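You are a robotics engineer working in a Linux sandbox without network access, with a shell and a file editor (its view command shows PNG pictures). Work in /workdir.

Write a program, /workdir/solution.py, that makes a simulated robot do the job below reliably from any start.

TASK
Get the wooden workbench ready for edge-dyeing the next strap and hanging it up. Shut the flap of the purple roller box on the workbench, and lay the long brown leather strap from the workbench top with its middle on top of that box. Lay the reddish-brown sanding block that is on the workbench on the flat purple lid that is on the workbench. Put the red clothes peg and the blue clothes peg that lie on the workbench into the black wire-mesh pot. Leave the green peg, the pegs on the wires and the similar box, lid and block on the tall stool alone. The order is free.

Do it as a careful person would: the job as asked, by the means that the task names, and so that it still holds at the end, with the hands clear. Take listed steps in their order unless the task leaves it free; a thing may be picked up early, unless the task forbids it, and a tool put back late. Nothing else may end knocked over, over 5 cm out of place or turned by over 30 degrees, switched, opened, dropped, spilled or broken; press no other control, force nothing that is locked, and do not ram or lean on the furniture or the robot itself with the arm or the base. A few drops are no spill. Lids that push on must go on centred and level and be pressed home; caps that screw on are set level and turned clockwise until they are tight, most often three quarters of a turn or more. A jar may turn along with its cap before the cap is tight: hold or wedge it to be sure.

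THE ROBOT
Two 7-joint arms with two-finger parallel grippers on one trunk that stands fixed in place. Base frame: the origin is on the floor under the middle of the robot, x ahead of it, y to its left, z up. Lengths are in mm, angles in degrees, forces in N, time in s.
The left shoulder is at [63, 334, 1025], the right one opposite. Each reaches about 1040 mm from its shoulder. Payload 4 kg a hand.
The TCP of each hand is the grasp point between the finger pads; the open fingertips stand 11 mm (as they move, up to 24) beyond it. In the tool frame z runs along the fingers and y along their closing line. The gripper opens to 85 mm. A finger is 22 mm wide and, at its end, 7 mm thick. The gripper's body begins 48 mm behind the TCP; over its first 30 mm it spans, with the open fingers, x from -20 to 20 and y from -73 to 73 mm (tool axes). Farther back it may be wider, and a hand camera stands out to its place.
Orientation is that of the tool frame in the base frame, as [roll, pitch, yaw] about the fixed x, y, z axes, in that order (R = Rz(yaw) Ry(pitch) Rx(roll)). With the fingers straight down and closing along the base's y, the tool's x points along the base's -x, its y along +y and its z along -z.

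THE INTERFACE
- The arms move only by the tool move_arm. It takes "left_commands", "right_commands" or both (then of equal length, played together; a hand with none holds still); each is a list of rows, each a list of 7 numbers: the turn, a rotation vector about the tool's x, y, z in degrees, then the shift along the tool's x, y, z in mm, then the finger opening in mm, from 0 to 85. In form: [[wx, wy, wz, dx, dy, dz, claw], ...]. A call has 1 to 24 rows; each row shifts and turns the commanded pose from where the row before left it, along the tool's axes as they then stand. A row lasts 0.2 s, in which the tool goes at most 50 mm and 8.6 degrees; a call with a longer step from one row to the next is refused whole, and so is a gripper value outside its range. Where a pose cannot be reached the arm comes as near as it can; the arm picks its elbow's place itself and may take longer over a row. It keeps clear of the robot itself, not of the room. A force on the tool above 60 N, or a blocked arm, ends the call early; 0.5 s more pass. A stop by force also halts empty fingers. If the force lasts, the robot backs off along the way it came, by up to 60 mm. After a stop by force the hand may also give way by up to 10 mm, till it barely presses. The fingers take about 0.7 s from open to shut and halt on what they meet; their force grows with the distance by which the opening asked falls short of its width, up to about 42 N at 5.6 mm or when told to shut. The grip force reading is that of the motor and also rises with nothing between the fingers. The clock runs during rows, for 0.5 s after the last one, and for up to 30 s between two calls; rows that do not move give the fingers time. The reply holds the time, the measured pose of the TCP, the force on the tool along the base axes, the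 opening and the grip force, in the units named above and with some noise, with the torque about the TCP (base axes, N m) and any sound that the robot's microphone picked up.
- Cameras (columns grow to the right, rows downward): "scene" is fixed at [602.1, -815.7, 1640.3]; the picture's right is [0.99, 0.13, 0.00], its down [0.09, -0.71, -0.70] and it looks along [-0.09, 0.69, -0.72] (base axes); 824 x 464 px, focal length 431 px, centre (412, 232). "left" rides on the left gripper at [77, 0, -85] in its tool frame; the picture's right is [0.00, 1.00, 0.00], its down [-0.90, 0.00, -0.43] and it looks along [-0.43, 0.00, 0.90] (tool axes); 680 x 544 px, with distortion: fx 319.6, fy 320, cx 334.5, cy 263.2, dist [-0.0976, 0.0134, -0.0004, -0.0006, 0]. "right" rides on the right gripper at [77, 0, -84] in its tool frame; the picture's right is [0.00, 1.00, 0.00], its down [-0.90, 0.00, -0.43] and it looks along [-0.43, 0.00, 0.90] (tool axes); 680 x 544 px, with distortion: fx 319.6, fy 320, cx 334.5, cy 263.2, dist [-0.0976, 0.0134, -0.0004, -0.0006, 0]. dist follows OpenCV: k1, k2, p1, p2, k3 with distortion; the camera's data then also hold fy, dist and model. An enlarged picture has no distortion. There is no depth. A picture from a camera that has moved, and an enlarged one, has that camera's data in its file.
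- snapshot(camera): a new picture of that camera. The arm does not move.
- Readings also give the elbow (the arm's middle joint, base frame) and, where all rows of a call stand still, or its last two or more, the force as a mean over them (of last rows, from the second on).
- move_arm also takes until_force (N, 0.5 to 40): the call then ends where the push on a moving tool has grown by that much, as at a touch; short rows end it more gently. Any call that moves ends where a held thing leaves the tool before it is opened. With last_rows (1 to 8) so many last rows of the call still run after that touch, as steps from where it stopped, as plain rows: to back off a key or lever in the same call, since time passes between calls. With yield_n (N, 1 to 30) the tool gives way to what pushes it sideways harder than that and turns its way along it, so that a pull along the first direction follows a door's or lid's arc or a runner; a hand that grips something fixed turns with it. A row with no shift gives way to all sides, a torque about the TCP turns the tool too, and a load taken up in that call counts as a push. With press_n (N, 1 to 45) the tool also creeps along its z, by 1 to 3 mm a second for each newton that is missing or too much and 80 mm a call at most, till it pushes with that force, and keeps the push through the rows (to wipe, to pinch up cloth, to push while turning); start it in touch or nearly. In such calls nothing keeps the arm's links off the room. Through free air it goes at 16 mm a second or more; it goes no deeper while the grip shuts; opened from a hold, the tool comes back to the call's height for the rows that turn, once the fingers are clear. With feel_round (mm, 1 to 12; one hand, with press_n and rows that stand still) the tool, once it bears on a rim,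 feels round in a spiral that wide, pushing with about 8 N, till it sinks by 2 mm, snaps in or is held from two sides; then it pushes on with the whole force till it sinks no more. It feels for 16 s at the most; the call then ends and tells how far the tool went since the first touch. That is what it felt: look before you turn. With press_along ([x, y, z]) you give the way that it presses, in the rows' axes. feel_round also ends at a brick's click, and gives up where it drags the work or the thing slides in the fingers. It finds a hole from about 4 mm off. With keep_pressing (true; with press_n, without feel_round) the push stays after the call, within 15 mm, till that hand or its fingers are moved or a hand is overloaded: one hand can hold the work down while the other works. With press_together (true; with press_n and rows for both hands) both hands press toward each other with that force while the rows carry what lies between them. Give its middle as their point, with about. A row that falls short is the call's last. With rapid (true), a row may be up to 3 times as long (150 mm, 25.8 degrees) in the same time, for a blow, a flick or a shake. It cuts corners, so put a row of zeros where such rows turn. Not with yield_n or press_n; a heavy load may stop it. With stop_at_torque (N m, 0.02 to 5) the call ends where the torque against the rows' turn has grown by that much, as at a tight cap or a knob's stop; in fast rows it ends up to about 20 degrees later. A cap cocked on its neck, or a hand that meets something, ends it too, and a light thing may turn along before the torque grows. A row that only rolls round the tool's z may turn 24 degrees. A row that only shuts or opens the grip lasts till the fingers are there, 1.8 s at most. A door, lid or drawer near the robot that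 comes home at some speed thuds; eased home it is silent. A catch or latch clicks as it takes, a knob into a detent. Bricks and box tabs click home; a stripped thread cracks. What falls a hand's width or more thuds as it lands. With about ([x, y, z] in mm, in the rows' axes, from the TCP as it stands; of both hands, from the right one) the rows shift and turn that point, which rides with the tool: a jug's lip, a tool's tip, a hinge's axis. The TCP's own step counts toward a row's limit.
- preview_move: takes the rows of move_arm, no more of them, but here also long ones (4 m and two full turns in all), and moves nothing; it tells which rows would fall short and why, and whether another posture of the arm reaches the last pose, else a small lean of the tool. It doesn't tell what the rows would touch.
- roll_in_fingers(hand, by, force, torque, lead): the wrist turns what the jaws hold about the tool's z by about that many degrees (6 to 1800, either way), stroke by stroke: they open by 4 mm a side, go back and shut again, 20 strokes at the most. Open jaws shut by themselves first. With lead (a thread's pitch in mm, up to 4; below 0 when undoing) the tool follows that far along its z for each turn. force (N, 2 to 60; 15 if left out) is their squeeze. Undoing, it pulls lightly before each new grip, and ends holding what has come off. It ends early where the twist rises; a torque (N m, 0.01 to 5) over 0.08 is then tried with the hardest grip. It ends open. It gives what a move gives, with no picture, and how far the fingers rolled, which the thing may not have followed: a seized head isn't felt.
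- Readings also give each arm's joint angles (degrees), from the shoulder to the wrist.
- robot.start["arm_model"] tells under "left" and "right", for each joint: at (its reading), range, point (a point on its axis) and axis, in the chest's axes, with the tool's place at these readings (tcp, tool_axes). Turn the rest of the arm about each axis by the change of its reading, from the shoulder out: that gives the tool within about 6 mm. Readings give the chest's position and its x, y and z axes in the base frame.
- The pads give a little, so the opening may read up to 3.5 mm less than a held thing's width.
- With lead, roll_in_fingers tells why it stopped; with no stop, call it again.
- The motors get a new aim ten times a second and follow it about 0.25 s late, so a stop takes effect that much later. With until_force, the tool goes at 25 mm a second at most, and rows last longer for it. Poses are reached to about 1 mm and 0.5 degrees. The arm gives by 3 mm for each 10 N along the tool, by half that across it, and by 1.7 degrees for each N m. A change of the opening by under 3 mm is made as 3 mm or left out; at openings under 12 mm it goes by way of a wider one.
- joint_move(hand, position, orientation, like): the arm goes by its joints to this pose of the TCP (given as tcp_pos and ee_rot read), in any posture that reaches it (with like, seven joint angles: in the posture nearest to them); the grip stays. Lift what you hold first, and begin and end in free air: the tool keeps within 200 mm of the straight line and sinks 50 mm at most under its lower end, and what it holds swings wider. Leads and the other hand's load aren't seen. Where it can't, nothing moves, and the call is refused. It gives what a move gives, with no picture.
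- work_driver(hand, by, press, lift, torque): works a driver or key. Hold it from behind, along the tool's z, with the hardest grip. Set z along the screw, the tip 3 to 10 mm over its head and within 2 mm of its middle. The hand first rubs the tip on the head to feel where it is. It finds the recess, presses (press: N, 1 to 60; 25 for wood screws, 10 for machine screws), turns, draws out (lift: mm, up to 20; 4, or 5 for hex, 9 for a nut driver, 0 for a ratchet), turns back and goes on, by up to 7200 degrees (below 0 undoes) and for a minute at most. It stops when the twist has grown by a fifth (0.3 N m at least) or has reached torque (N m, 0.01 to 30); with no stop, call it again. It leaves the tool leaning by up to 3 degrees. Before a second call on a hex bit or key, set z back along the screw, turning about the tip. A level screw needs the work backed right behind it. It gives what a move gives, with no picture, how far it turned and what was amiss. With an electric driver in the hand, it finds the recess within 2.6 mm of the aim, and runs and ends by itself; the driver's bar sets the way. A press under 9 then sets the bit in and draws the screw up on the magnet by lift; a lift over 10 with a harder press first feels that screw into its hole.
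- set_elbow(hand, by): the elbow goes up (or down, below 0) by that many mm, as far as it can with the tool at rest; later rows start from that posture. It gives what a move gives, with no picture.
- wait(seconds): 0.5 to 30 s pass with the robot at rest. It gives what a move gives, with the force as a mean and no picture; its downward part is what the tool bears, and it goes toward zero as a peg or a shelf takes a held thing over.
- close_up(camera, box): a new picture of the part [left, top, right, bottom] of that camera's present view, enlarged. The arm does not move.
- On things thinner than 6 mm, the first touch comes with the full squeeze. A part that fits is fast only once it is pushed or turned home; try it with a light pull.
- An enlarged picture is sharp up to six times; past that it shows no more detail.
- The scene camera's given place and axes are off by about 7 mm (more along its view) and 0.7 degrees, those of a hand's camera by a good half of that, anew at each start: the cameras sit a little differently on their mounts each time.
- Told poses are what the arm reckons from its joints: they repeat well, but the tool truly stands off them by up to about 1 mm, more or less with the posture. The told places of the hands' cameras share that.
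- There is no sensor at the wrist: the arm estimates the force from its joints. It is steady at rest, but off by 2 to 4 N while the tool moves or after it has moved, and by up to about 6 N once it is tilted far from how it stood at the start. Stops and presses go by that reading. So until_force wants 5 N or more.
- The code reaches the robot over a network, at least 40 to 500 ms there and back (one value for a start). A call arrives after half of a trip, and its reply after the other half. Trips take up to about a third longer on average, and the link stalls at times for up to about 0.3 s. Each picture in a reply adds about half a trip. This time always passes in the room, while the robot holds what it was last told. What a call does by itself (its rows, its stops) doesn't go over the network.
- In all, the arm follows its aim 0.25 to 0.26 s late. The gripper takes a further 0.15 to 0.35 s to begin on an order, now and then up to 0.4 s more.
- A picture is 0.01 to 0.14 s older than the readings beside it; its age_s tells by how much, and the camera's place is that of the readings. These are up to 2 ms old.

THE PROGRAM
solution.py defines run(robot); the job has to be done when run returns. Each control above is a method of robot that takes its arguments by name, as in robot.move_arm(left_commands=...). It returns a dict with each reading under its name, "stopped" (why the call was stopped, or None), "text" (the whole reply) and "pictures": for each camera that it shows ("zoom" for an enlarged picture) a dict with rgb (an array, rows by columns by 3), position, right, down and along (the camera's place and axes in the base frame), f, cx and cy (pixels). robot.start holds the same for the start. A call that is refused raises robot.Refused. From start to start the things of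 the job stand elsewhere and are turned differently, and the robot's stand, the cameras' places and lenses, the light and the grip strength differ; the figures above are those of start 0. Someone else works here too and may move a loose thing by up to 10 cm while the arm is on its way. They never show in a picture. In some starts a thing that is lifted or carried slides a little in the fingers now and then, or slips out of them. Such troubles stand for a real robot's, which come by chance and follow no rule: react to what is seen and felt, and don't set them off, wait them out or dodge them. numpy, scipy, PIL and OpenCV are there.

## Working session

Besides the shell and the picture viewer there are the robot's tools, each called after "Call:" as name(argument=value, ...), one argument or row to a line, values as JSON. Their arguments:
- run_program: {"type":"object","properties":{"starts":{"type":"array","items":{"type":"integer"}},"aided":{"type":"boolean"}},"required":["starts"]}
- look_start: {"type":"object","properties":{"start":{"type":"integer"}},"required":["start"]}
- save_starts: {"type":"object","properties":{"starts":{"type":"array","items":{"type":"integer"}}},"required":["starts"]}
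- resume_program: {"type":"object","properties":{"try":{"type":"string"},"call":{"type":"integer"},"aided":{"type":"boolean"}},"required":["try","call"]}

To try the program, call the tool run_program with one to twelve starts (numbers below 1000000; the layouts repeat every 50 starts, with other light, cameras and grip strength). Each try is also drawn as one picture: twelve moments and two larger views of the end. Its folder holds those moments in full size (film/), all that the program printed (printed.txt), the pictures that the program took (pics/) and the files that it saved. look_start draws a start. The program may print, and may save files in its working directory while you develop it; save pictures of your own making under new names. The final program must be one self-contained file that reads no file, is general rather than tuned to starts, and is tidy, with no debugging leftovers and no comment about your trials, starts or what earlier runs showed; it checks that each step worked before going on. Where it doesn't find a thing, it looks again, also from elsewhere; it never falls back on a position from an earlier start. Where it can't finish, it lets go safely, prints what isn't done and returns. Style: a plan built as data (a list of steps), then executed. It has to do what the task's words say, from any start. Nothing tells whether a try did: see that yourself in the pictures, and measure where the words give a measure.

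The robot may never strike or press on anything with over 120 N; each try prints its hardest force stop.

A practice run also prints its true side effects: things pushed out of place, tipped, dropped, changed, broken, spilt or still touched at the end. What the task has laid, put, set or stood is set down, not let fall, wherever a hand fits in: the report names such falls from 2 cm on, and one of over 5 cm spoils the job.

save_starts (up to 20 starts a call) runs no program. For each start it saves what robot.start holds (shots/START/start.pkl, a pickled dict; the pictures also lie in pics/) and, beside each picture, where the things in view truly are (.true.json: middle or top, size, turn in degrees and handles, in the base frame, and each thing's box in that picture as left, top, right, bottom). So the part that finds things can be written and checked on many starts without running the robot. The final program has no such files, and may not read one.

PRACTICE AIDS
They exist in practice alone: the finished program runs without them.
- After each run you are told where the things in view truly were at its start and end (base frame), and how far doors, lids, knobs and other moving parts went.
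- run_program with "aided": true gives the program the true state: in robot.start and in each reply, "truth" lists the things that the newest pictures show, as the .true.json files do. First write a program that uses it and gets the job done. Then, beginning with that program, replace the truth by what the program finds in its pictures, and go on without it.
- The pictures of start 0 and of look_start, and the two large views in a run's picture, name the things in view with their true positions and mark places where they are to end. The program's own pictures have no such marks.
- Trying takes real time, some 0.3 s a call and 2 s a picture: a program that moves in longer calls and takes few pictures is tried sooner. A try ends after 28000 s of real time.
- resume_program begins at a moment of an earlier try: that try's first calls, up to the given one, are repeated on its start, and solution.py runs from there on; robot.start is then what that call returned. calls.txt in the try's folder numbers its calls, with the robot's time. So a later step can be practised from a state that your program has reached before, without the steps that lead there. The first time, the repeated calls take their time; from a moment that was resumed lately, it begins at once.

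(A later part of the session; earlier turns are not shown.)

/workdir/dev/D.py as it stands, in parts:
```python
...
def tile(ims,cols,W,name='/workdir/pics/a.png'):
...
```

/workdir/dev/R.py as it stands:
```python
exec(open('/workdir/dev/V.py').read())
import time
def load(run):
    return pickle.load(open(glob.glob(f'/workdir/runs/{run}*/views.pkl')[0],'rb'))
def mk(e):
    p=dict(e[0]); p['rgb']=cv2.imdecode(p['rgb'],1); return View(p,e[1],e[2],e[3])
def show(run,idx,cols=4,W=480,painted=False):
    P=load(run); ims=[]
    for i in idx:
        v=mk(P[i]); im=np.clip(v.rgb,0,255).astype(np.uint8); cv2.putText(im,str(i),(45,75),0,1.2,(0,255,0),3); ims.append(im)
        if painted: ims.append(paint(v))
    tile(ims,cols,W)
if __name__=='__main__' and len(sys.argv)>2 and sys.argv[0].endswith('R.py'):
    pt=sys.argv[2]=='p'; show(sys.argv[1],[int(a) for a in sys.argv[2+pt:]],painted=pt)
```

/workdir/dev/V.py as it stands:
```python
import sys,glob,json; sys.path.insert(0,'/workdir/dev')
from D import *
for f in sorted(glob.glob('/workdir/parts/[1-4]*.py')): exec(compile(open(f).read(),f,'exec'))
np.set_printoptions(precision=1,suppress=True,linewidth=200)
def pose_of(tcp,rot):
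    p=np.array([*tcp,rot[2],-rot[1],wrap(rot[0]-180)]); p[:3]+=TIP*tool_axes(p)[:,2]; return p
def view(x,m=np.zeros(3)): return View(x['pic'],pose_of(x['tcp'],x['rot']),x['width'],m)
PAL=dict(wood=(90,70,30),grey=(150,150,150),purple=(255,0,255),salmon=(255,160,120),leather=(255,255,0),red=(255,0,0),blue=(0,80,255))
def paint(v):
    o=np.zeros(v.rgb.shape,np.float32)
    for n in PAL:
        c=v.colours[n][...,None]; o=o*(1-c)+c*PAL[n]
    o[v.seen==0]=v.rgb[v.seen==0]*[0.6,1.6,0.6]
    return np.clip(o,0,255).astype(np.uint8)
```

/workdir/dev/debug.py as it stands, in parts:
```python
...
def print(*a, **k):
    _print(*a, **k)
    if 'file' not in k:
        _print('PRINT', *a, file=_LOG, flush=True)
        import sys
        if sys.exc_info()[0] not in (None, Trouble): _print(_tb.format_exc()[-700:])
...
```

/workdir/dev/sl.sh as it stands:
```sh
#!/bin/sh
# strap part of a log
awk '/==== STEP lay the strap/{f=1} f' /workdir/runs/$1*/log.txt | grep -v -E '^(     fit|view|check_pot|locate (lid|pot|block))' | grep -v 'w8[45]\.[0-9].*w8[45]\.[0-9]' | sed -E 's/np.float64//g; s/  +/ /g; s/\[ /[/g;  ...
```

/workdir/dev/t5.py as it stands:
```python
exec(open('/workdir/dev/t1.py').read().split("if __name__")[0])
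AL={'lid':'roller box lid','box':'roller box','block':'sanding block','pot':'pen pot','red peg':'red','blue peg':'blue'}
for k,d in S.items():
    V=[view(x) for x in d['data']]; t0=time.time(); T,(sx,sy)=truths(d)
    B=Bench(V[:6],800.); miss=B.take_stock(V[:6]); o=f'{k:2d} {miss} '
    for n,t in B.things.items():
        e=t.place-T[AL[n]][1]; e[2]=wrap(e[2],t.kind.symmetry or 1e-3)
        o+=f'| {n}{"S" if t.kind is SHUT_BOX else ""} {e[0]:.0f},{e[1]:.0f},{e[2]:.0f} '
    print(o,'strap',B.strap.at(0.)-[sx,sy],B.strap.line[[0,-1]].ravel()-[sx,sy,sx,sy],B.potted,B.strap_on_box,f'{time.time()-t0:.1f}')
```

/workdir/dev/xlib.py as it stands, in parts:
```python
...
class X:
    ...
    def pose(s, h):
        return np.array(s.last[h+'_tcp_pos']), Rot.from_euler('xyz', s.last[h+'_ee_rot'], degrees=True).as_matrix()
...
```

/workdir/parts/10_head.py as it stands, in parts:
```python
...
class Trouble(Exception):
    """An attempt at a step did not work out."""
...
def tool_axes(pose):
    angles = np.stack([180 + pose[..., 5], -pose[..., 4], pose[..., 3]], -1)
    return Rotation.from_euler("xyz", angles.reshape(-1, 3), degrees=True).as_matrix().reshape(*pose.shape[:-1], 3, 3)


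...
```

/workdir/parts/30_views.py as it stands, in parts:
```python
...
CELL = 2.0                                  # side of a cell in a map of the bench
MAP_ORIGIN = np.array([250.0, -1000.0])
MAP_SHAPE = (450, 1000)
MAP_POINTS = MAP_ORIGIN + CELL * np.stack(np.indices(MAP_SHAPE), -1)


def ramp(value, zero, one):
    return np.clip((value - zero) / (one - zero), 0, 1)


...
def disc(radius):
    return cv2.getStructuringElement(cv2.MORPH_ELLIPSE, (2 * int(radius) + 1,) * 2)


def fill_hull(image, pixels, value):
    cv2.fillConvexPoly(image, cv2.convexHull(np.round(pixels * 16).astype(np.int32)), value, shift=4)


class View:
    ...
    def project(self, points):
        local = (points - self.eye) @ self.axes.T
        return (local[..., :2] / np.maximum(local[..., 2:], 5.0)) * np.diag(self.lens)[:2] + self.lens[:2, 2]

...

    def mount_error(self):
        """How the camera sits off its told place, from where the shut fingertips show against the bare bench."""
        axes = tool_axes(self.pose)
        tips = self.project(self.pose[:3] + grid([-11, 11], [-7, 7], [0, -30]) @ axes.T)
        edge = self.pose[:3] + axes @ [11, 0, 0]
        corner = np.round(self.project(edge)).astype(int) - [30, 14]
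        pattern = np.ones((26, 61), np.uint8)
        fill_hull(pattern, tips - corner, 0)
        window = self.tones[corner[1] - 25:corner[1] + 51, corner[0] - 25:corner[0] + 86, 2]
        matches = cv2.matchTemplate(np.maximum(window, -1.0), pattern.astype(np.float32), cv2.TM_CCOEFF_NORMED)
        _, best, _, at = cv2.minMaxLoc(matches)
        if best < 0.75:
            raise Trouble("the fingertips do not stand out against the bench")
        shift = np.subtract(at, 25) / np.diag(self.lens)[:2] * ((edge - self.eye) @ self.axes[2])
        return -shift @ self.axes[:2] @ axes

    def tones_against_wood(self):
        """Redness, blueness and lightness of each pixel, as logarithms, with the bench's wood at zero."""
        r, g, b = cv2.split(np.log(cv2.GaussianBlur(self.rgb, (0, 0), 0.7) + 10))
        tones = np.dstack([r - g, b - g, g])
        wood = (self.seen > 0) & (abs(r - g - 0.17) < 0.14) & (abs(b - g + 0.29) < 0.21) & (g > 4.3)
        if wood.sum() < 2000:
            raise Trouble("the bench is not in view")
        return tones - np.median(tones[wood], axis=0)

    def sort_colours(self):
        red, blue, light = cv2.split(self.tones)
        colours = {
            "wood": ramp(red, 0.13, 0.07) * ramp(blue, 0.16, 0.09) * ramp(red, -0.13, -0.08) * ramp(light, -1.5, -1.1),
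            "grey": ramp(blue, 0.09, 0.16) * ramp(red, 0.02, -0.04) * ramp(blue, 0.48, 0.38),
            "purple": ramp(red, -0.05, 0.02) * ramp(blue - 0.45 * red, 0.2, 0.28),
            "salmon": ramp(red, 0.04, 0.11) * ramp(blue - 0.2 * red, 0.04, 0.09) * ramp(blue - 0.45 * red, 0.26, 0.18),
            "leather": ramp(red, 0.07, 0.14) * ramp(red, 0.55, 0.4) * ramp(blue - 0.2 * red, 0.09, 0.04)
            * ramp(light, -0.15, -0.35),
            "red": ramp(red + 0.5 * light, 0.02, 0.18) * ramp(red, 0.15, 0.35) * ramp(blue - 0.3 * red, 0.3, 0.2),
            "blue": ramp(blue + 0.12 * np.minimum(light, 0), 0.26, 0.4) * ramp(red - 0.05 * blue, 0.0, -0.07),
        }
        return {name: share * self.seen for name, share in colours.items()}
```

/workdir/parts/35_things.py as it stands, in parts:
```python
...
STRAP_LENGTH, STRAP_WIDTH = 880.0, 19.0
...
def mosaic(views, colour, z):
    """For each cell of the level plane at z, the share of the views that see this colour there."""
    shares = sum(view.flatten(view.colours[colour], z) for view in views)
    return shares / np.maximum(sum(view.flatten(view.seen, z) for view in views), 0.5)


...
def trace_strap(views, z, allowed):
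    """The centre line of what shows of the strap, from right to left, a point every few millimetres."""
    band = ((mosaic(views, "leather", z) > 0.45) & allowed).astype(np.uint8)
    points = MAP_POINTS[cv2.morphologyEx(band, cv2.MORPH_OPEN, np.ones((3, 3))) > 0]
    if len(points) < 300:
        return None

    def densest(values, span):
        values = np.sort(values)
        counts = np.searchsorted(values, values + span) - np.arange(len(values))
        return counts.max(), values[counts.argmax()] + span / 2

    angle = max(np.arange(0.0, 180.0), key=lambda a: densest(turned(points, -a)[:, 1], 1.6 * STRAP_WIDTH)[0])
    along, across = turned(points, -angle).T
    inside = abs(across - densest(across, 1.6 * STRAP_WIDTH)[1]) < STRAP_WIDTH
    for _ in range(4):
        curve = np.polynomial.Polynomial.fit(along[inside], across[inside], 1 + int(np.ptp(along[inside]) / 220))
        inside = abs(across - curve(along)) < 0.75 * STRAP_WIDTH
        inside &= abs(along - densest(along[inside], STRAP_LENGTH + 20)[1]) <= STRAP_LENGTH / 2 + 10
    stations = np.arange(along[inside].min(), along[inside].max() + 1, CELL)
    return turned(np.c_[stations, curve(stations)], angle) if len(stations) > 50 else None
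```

```bash
cd /workdir; for s in 8 13 9; do echo "=== $s"; grep -E "^(plan_lane|pinch_pose|take_stock)" runs/014_start$s/log.txt | sed -E 's/np.float64//g' | cut -c1-230; python3 - <<EOF
exec(open('/workdir/dev/R.py').read())
P=load('014_start$s')
for e in P[-2:]:
    for t in e[5]:
        if t['name'] in('19 mm leather strap','roller box'): print(t['name'],{k:v for k,v in t.items() if k not in('name','box')})
EOF
done
```

```text
=== 8
take_stock missing [] potted set() on box False strap [876.  85.] [ 893.1 -350.   892.1  520. ] [-435.5  435.5]
take_stock missing [] potted set() on box False strap [876.2  85. ] [ 893.3 -350.   892.2  520. ] [-435.5  435.5]
take_stock missing [] potted {'blue peg', 'red peg'} on box False strap [876.4  85. ] [ 892.7 -350.   893.1  520. ] [-435.5  435.5]
plan_lane Lane(place=array([805.1, 144.4,   0. ]), offsets={'left': (380.0), 'right': (-380.0)}, heights={'left': (807.1838838282106), 'right': (807.1838838282106)})
pinch_pose ('left', (380.0), 0.0) [903.1 465.2 805.   -1.1  24.    0. ] survey [894.3 464.6]
pinch_pose ('right', (-380.0), 19.0) [ 896.5 -285.8  805.     2.    24.     0. ] survey [ 890.8 -294.6]
plan_lane Lane(place=array([805.1, 144.4,   0. ]), offsets={'left': (380.0), 'right': (-380.0)}, heights={'left': (807.1838838282106), 'right': (807.1838838282106)})
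take_stock missing [] potted {'blue peg', 'red peg'} on box True strap [797.9 166.8] [ 804.8 -262.1  791.9  595.8] [-429.1  429.1]
19 mm leather strap {'centre': [794.0, 168.0, 809.0], 'corners': [[797.0, 603.0, 801.0], [778.0, 602.0, 801.0], [793.0, -267.0, 801.0], [812.0, -266.0, 801.0]], 'top_z': 840.0, 'own_corners': [[784.0, 18.0, 806.0], [812.0, -266.0, 801.0], [797.0, 603.0, 801.0], [778.0, 602.0, 801.0]], 'lies_open': 1.0}
roller box {'centre': [807.0, 141.0, 816.0], 'size': [112.0, 92.0, 32.0], 'yaw': -99.0, 'tilt': 0, 'foot_top_z': [800.0, 832.0]}
19 mm leather strap {'centre': [794.0, 168.0, 809.0], 'corners': [[797.0, 603.0, 801.0], [778.0, 602.0, 801.0], [793.0, -267.0, 801.0], [812.0, -266.0, 801.0]], 'top_z': 840.0, 'own_corners': [[784.0, 18.0, 806.0], [812.0, -266.0, 801.0], [797.0, 603.0, 801.0], [778.0, 602.0, 801.0]], 'lies_open': 1.0}
roller box {'centre': [807.0, 141.0, 816.0], 'size': [112.0, 92.0, 32.0], 'yaw': -99.0, 'tilt': 0, 'foot_top_z': [800.0, 832.0]}
=== 13
take_stock missing [] potted set() on box False strap [830.3  82.9] [ 850.4 -352.   840.7  518. ] [-435.4  435.4]
take_stock missing [] potted {'blue peg', 'red peg'} on box False strap [830.5  82.9] [ 850.6 -352.   841.2  518. ] [-435.4  435.4]
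plan_lane Lane(place=array([ 644.7, -196.8,  -17.5]), offsets={'left': (380.0), 'right': (-380.0)}, heights={'left': (804.4820380459892), 'right': (804.4820380459892)})
pinch_pose ('left', (380.0), 0.0) [852.7 465.3 802.3  -0.5  24.    0. ] survey [843.  462.6]
pinch_pose ('right', (-380.0), 19.0) [ 851.  -287.9  802.3    2.4   24.     0. ] survey [ 848.8 -296.6]
plan_lane Lane(place=array([ 644.7, -196.8,  -17.5]), offsets={'left': (380.0), 'right': (-380.0)}, heights={'left': (804.4820380459892), 'right': (804.4820380459892)})
take_stock missing [] potted {'blue peg', 'red peg'} on box True strap [ 624.5 -187.9] [ 533.4 -577.8  781.7  222.7] [-400.7  440. ]
19 mm leather strap {'centre': [637.0, -188.0, 808.0], 'corners': [[773.0, 224.0, 802.0], [514.0, -602.0, 793.0], [533.0, -606.0, 792.0], [791.0, 218.0, 802.0]], 'top_z': 841.0, 'own_corners': [[573.0, -325.0, 806.0], [533.0, -606.0, 792.0], [791.0, 218.0, 802.0], [773.0, 224.0, 802.0]], 'lies_open': 1.0}
roller box {'centre': [635.0, -215.0, 816.0], 'size': [112.0, 92.0, 32.0], 'yaw': 161.0, 'tilt': 0, 'foot_top_z': [800.0, 832.0]}
19 mm leather strap {'centre': [637.0, -188.0, 808.0], 'corners': [[773.0, 224.0, 802.0], [514.0, -602.0, 793.0], [533.0, -606.0, 792.0], [791.0, 218.0, 802.0]], 'top_z': 841.0, 'own_corners': [[573.0, -325.0, 806.0], [533.0, -606.0, 792.0], [791.0, 218.0, 802.0], [773.0, 224.0, 802.0]], 'lies_open': 1.0}
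roller box {'centre': [635.0, -215.0, 816.0], 'size': [112.0, 92.0, 32.0], 'yaw': 161.0, 'tilt': 0, 'foot_top_z': [800.0, 832.0]}
=== 9
take_stock missing [] potted set() on box False strap [876.4  83.9] [ 899.6 -354.   892.7  522. ] [-438.7  438.7]
take_stock missing [] potted {'red peg', 'blue peg'} on box False strap [884.6  81. ] [ 897.1 -358.   896.7  520. ] [-439.3  439.3]
plan_lane Lane(place=array([659.7, -46.4, -12.5]), offsets={'left': (380.0), 'right': (-380.0)}, heights={'left': (807.5219946969578), 'right': (807.5219946969578)})
pinch_pose ('left', (380.0), 0.0) [906.4 459.4 805.4  -0.2  24.    0. ] survey [898.4 460.7]
pinch_pose ('right', (-380.0), 19.0) [ 900.3 -279.8  805.4    1.5   24.     0. ] survey [ 897.3 -298.7]
plan_lane Lane(place=array([659.7, -46.4, -12.5]), offsets={'left': (380.0), 'right': (-380.0)}, heights={'left': (807.5219946969578), 'right': (807.5219946969578)})
take_stock missing [] potted {'red peg', 'blue peg'} on box True strap [640. -58.] [ 582.4 -480.1  755.   366.5] [-426.2  440. ]
19 mm leather strap {'centre': [652.0, -53.0, 809.0], 'corners': [[748.0, 370.0, 801.0], [567.0, -479.0, 802.0], [586.0, -481.0, 802.0], [766.0, 366.0, 801.0]], 'top_z': 840.0, 'own_corners': [[602.0, -196.0, 805.0], [586.0, -481.0, 802.0], [766.0, 366.0, 801.0], [748.0, 370.0, 801.0]], 'lies_open': 1.0}
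roller box {'centre': [640.0, -57.0, 816.0], 'size': [112.0, 92.0, 32.0], 'yaw': 98.0, 'tilt': 0, 'foot_top_z': [800.0, 832.0]}
19 mm leather strap {'centre': [652.0, -53.0, 809.0], 'corners': [[748.0, 370.0, 801.0], [567.0, -479.0, 802.0], [586.0, -481.0, 802.0], [766.0, 366.0, 801.0]], 'top_z': 840.0, 'own_corners': [[602.0, -196.0, 805.0], [586.0, -481.0, 802.0], [766.0, 366.0, 801.0], [748.0, 370.0, 801.0]], 'lies_open': 1.0}
roller box {'centre': [640.0, -57.0, 816.0], 'size': [112.0, 92.0, 32.0], 'yaw': 98.0, 'tilt': 0, 'foot_top_z': [800.0, 832.0]}
```

```bash
cd /workdir; dev/sl.sh 014_start8 210 | tail -32; awk '/==== STEP lay the strap/{f=1} f' runs/014_start8/log.txt | grep -E '^view' | sed -E "s/.*view ([0-9]+ [a-z]+).*('er strap'[^)]*\)).*/\1 \2/" | cut -c1-100
```

```text
==== STEP lay the strap across the roller box
locate box [805 144 259] floor 800 q0 shut
take_stock missing [] potted {'blue peg', 'red peg'} on box False strap [876 85  ] [892 -350  893 520  ] [-435 435]
plan_lane Lane(place=array([805.1, 144.4, 0  ]), offsets={'left': (380), 'right': (-380)}, heights={'left': (807), 'right': (807)})
 t339 l [864 464 939 -0 23 -0] w52F[-0 1 -0] q[-15 62 -19 25] r [429 -539 1071 -0 9 0] w84F[-1 1 -1] q[-29 8 4 88] 
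 t343 l [864 464 873 -0  24  -0] w52F[0 0 2] q[-16 63 -19 35] r [429 -539 1071  -0 9 0] w84F[-1 1  -1] q[-29 8 4 88] 
pinch_pose ('left', (380), 0) [903 465 805  -1 24  0  ] survey [894 464]
 t346 l [903 465  816 -1  24  -0] w52F[0 0 1] q[-13 76 -18 16] r [429 -539 1071  -0 9 0] w84F[-1 0 -1] q[-29 8 4 88] 
 t348 l [904 465 803 -1  24 0  ] w52F[0 0 1] q[-13 76 -18 18] r [429 -539 1071  -0 9 0] w84F[-2 0 -1] q[-29 8 4 88] stopped in row 6 (left hand): the force on the tool changed by as much 
 t352 l [905 469 806 -0 24 0] w10F[-1  1 10] q[-13 76 -18 18] r [429 -539 1071  -0 9 0] w84F[-2 0 -1] q[-29 8 4 88] 
 t355 l [899 439 838 -1  23 -0] w10F[0 -0 0] q[-11 73 -17 17] r [429 -539 1071  -0 9 0] w84F[-2 0 -1] q[-29 8 4 88] 
 t356 l [903 443  849 -1 24  0  ] w10F[0 0  0] q[-11 74 -17 14] r [429 -539 1071  -0 9 0] w84F[-2 0 -1] q[-29 8 4 88] 
 t359 l [903 443 849 -1 24  0  ] w10F[1 0  0] q[-11 73 -17 15] r [860 -276 939 2 23 0  ] w52F[-1 1 -0] q[4 57 1 34] 
 t363 l [903 443 849 -1 24  0  ] w10F[1 -0 0] q[-11 74 -17 14] r [860 -276 873 2 23 0] w52F[1  1 0] q[4 58 1 42] 
pinch_pose ('right', (-380), 19) [896 -285 805  2  24  0  ] survey [890 -294]
 t366 l [903 443 849 -1 24  0  ] w10F[1 0 0] q[-11 74 -17 15] r [895 -284 815 1 23 0] w52F[-1  2 0] q[3 69 2 30] 
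 t368 l [903 443 849 -1 24  0  ] w10F[1 0  0] q[-11 74 -17 15] r [895 -284 802 1 23 0] w52F[-0 0 0] q[3 69 1 32] stopped in row 6 (right hand): the force on the tool changed by as muc 
 t372 l [903  443  849 -1 24  -0] w10F[0 -0 0  ] q[-11 74 -17 14] r [898 -284 805 2 24 0  ] w10F[-0 2 9] q[3 69 1 32] 
 t375 l [903 443 849 -1 24  0  ] w10F[0 -1 1] q[-11 74 -17 15] r [893 -263 837 1 23 0] w10F[-0 2 0] q[5 68 2 27] 
 t376 l [903 443 849 -1 24  0  ] w10F[-0 -1  0] q[-11 74 -17 15] r [895 -263 848 2 23 -0] w10F[-0 1 -0] q[5 68 2 27] 
 t378 l [903 447 847 -0 24  -0] w10F[1  -1  0] q[-11 74 -17 14] r [895 -268 847  -0 23 -0] w10F[-0 1 -0] q[5 68 3 27] 
 t381 l [903 446 1003 -0 31 1] w10F[-0 -0 0] q[-11 63 -17 14] r [896  -267 1003 -0 29 0] w10F[0 0  1] q[5 60 3 18] 
plan_lane Lane(place=array([805.1, 144.4, 0  ]), offsets={'left': (380), 'right': (-380)}, heights={'left': (807), 'right': (807)})
 t384 l [811 502 1003  0 24 -14  ] w10F[0 -0 -0] q[-26 60 -26 20] r [810 -212 1002 0  23 13] w10F[-0 2 0] q[1 47 -5 45] 
 t387 l [811 502 953 -0 24  0  ] w10F[0 -1 -0] q[-22 52 -18 44] r [811 -212 952 0 24  -0] w10F[-1 2 -0] q[12 48 4 49] 
 t392 l [813  504 837 -0 24  0  ] w10F[0 0  3] q[-23 57 -18 55] r [811 -215 837 0  24  -0] w10F[0 1 -0] q[12 54 4 60] 
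 t394 l [813 506 810  -0 24 0] w10F[-0 1 4] q[-23 59 -18 56] r [812 -215 809 0 24  -0] w10F[0 1 3] q[12 56 4 61] 
 t396 l [813 505 809  -0 24  0] w40F[-0 1 1] q[-23 59 -18 56] r [812 -216 808 0 24  -0] w40F[0 1 2] q[12 56 4 61] 
 t398 l [813 505 939 -0 24  0  ] w40F[-0 -0 -0] q[-22 53 -18 45] r [812  -216 940  0  23 -0] w40F[-1 1 -0] q[12 49 4 51] 
locate box [804 145 259] floor 800 q0 shut
take_stock missing [] potted {'blue peg', 'red peg'} on box True strap [797 166] [804 -262 791 595] [-429 429]
PRINT all steps are done
65 left 'er strap', [886, 85, 801], None)
66 right 'er strap', [886, 85, 801], None)
67 left 'er strap', [886, 85, 801], None)
68 right 'er strap', [886, 85, 801], None)
69 left 'er strap', [886, 85, 801], None)
70 right 'er strap', [886, 85, 801], None)
71 left 'er strap', [886, 85, 801], None)
72 right 'er strap', [885, 89, 806], None)
73 left 'er strap', [799, 145, 961], None)
74 right 'er strap', [799, 144, 961], None)
75 left 'er strap', [794, 168, 809], None)
76 right 'er strap', [794, 168, 809], None)
77 left 'er strap', [794, 168, 809], None)
78 right 'er strap', [794, 168, 809], None)
79 left 'er strap', [794, 168, 809], None)
80 right 'er strap', [794, 168, 809], None)
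```

```bash
cd /workdir; cat > dev/m1.py <<'EOF'
exec(open('/workdir/dev/R.py').read())
ims=[]
for f in sorted(glob.glob('/workdir/runs/01[0-9]_*/views.pkl')):
    run=f.split('/')[-2]; P=load(run)
    for i,e in enumerate(P[:14]):
        if e[2]<3 and abs(e[1][4]-15)<3 and e[1][2]>860 and e[1][2]<885:
            v=mk((e[0],e[1],e[2],np.zeros(3))); c=np.round(v.project(v.pose[:3]+tool_axes(v.pose)@[11,0,0])).astype(int)
            im=np.clip(v.rgb[c[1]-40:c[1]+60,c[0]-60:c[0]+60],0,255).astype(np.uint8)
            im=cv2.resize(im,None,fx=2,fy=2); cv2.drawMarker(im,(121,81),(255,0,0),0,8); cv2.putText(im,f'{run[:3]}_{run[9:]} {i}',(2,14),0,.5,(0,0,255),1); ims.append(im)
tile(ims,5,240); print(len(ims))
EOF
python3 dev/m1.py
```

```text
21
```

View /workdir/pics/a.png

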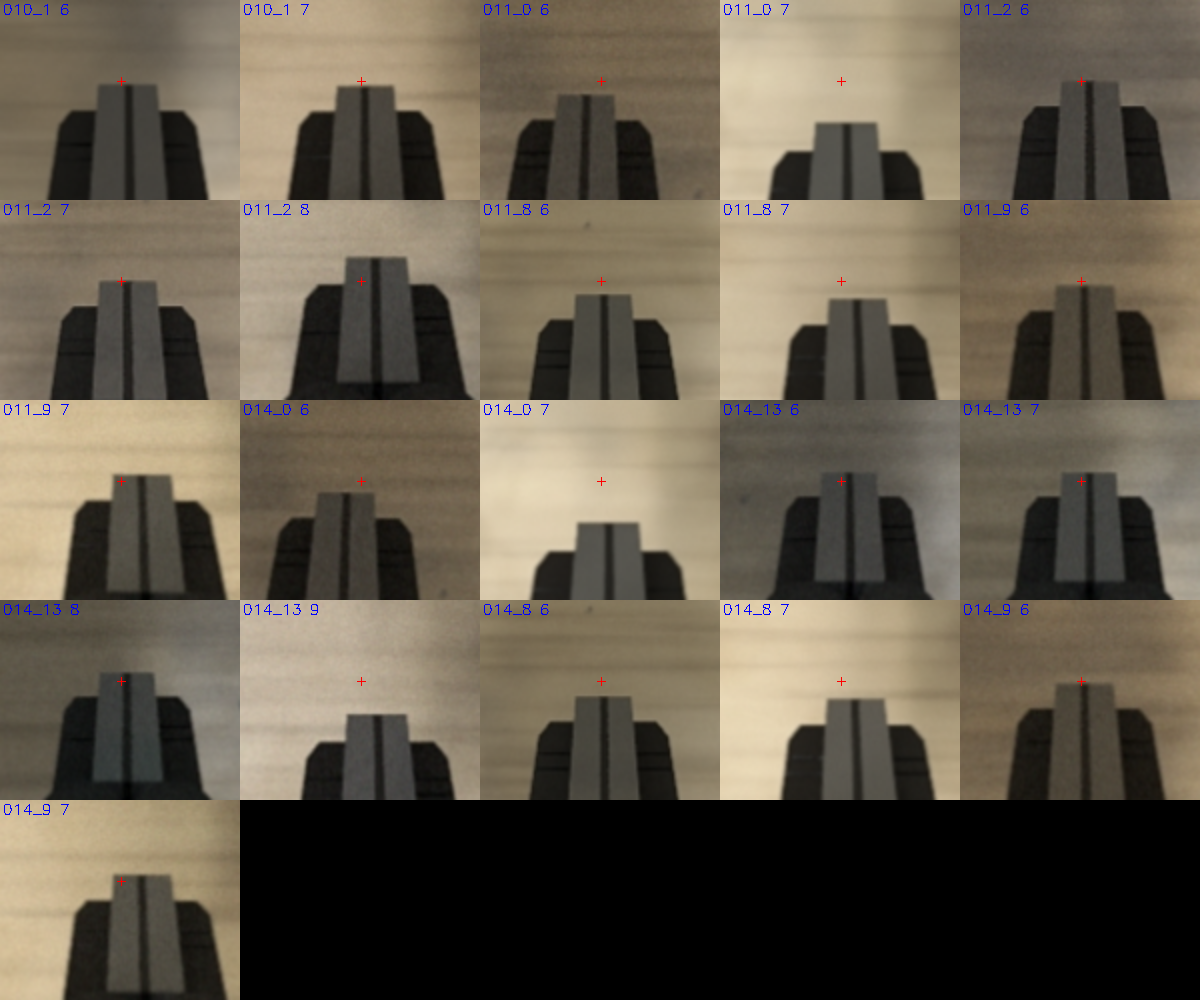

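```bash
cd /workdir; python3 - <<'EOF'
import re
def sub(f,a,b):
    s=open(f).read(); assert s.count(a)==1,(f,a,s.count(a)); open(f,'w').write(s.replace(a,b))
f='parts/30_views.py'
s=open(f).read()
i=s.index("    def mount_error(self):"); j=s.index("    def tones_against_wood")
s=s[:i]+'''    def mount_error(self):
        """How the camera sits off its told place, from where the shut fingertips show against the bare bench."""
        axes = tool_axes(self.pose)
        edge = self.pose[:3] + axes @ [11, 0, 0]
        scale = np.diag(self.lens)[:2] / ((edge - self.eye) @ self.axes[2])
        pattern, origin, reach = np.ones((48, 81), np.uint8) * 255, np.array([40, 12]), 35
        for outline, shade in FINGERTIP_LOOKS:
            fill_hull(pattern, origin + scale * np.r_[outline, np.multiply(outline, [-1, 1])], shade)
        left, top = np.round(self.project(edge)).astype(int) - origin - reach
        window = self.tones[top:top + pattern.shape[0] + 2 * reach, left:left + pattern.shape[1] + 2 * reach, 2]
        _, best, _, at = cv2.minMaxLoc(cv2.matchTemplate(window, pattern.astype(np.float32), cv2.TM_CCOEFF_NORMED))
        if best < 0.75:
            raise Trouble("the fingertips do not stand out against the bench")
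        shift = (origin + [left, top] + at - self.project(edge)) / scale
        return -shift @ self.axes[:2] @ axes

'''+s[j:]
open(f,'w').write(s)
sub(f,'''MAP_POINTS = MAP_ORIGIN + CELL * np.stack(np.indices(MAP_SHAPE), -1)
''','''MAP_POINTS = MAP_ORIGIN + CELL * np.stack(np.indices(MAP_SHAPE), -1)

# Right halves of the fingers' backs, the pads and the slit between them, as the hand's camera sees them, with shades.
FINGERTIP_LOOKS = (([(10, 5), (12, 8), (13.3, 15)], 0), ([(5.5, 0.2), (6.4, 15)], 150), ([(0.5, 0.2), (0.6, 15)], 30))
''')
sub(f,'''            "leather": ramp(red, 0.07, 0.14) * ramp(red, 0.55, 0.4) * ramp(blue - 0.2 * red, 0.09, 0.04)
            * ramp(light, -0.15, -0.35),
''','''            "leather": ramp(red + 0.8 * blue, 0.06, 0.11) * ramp(red, -0.05, -0.01) * ramp(red + blue, 0.42, 0.32)
            * ramp(light, -0.05, -0.18),
''')
f='parts/35_things.py'
sub(f,'''    band = ((mosaic(views, "leather", z) > 0.45) & allowed).astype(np.uint8)
    points = MAP_POINTS[cv2.morphologyEx(band, cv2.MORPH_OPEN, np.ones((3, 3))) > 0]
''','''    brown = ((mosaic(views, "leather", z) > 0.45) & allowed).astype(np.uint8)
    narrow = cv2.morphologyEx(brown, cv2.MORPH_TOPHAT, disc(STRAP_WIDTH / CELL))
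    points = MAP_POINTS[cv2.morphologyEx(narrow, cv2.MORPH_OPEN, disc(2)) > 0]
''')
EOF
cat > dev/m2.py <<'EOF'
exec(open('/workdir/dev/R.py').read())
_mm=cv2.minMaxLoc; last=[0]
def mm(a): r=_mm(a); last[0]=r[1]; return r
cv2.minMaxLoc=mm
for f in sorted(glob.glob('/workdir/runs/01[0-9]_*/views.pkl')):
    run=f.split('/')[-2]; P=load(run)
    for i,e in enumerate(P[:14]):
        if e[2]<3 and abs(e[1][4]-15)<3 and e[1][2]>860 and e[1][2]<885:
            v=mk((e[0],e[1],e[2],np.zeros(3)))
            try: m=v.mount_error()
            except Trouble: m=None
            print(run,i,e[4],m,'%.2f'%last[0],'old',[x[3] for x in P if x[4]==e[4]][-1])
EOF
python3 dev/m2.py; python3 dev/t5.py
```

```text
010_start1 6 left [ 0.9 -1.4  0.4] 0.89 old [0.7 0.  0.3]
010_start1 7 right [ 0.9 -0.9  0.4] 0.93 old [ 1.1 -2.   0.5]
011_start0 6 left [2.5 3.2 1.2] 0.93 old [2.8 4.3 1.4]
011_start0 7 right [ 7.5 -1.1  3.6] 0.82 old [ 7.9 -1.6  3.8]
011_start2 6 left [ 0.2 -1.8  0.1] 0.90 old [ 0.4 -0.4  0.2]
011_start2 7 left [ 0.1 -1.5  0.1] 0.92 old [ 0.4 -0.4  0.2]
011_start2 8 right [-4.4 -3.  -2.1] 0.83 old [-3.9 -3.6 -1.9]
011_start8 6 left [ 2.5 -0.4  1.2] 0.96 old [2.8 0.4 1.4]
011_start8 7 right [ 3.2 -3.4  1.5] 0.90 old [ 3.6 -3.6  1.7]
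011_start9 6 left [ 0.7 -0.9  0.3] 0.92 old [1.1 0.  0.5]
011_start9 7 right [-1.2 -4.3 -0.6] 0.91 old [-0.7 -4.8 -0.3]
014_start0 6 left [2.3 3.3 1.1] 0.93 old [2.1 2.4 1. ]
014_start0 7 right [ 7.5 -1.6  3.6] 0.83 old [ 7.9 -2.   3.8]
014_start13 6 left [-1.9 -1.4 -0.9] 0.93 old [0. 0. 0.]
014_start13 7 left [-1.3 -1.5 -0.6] 0.94 old [0. 0. 0.]
014_start13 8 left [-1.5 -1.4 -0.7] 0.94 old [0. 0. 0.]
014_start13 9 right [ 6.1 -3.5  2.9] 0.86 old [ 6.5 -4.   3.1]
014_start8 6 left [ 2.7 -0.4  1.3] 0.95 old [3.2 0.8 1.5]
014_start8 7 right [ 3.4 -3.3  1.6] 0.90 old [ 3.6 -4.   1.7]
014_start9 6 left [ 0.4 -0.9  0.2] 0.91 old [0.7 0.  0.3]
014_start9 7 right [-1.  -4.4 -0.5] 0.90 old [-0.7 -5.2 -0.3]
 1 [] | lid -0,-1,0 | box -1,2,-2 | pot -0,0,-0 | block 3,-1,-0 | red peg 1,-1,2 | blue peg 0,-1,1  strap [-9.2  0.1] [   8.8 -437.    11.1  437. ] set() False 4.1
 0 [] | lid -5,5,-1 | box -4,4,0 | pot -5,-10,0 | block -1,4,0 | red peg -4,-1,1 | blue peg -4,2,2  strap [-12.9  -0. ] [   6.8 -439.     5.6  439. ] set() False 3.3
15 [] | lid -7,3,-1 | box -4,2,-2 | pot 1,2,0 | block 0,1,0 | red peg 2,-6,0 | blue peg 1,-2,2  strap [-14.4  -5.2] [   9.9 -445.    -0.5  435. ] set() False 4.1
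19 [] | lid -1,2,0 | box 1,8,-2 | pot -4,2,0 | block -5,3,-0 | red peg -0,-0,0 | blue peg -0,1,0  strap [-10.4  -0.1] [   5.5 -439.     1.5  439. ] set() False 3.5
 3 [] | lid 1,2,0 | box -4,4,-2 | pot -3,-1,0 | block -3,7,-0 | red peg -1,-1,2 | blue peg -1,-0,2  strap [-9.8 -1. ] [   7.  -439.     7.2  437. ] set() False 3.5
52 [] | lid 4,4,-1 | box -2,-0,-2 | pot -4,-6,0 | block 6,2,-1 | red peg -2,-4,0 | blue peg 3,-0,-4  strap [-3.7 -2. ] [   5.5 -443.1   14.9  438.9] set() False 3.0
55 [] | lid 0,3,-0 | box 0,5,-1 | pot -2,5,0 | block -3,4,0 | red peg -1,3,-1 | blue peg 0,1,0  strap [-6.6  4. ] [   6.2 -437.     6.6  445. ] set() False 3.2
61 [] | lid -4,6,0 | box -3,2,-1 | pot -3,4,0 | block -2,5,0 | red peg -2,3,0 | blue peg -3,3,1  strap [-11.4   5. ] [   3.5 -433.1    8.3  443. ] set() False 4.1
 8 [] | lid -2,2,-1 | box -7,-0,-1 | pot -3,-2,0 | block -2,-0,2 | red peg -4,-2,0 | blue peg -3,-1,1  strap [-13.2  -2. ] [   3.  -439.     3.2  435. ] set() False 3.8
 9 [] | lid 2,1,0 | box 6,-4,-1 | pot 6,-4,0 | block 4,-2,2 | red peg 8,-6,0 | blue peg 8,-6,2  strap [-9.6 -4.2] [  15.5 -445.     5.   437. ] set() False 3.6
```

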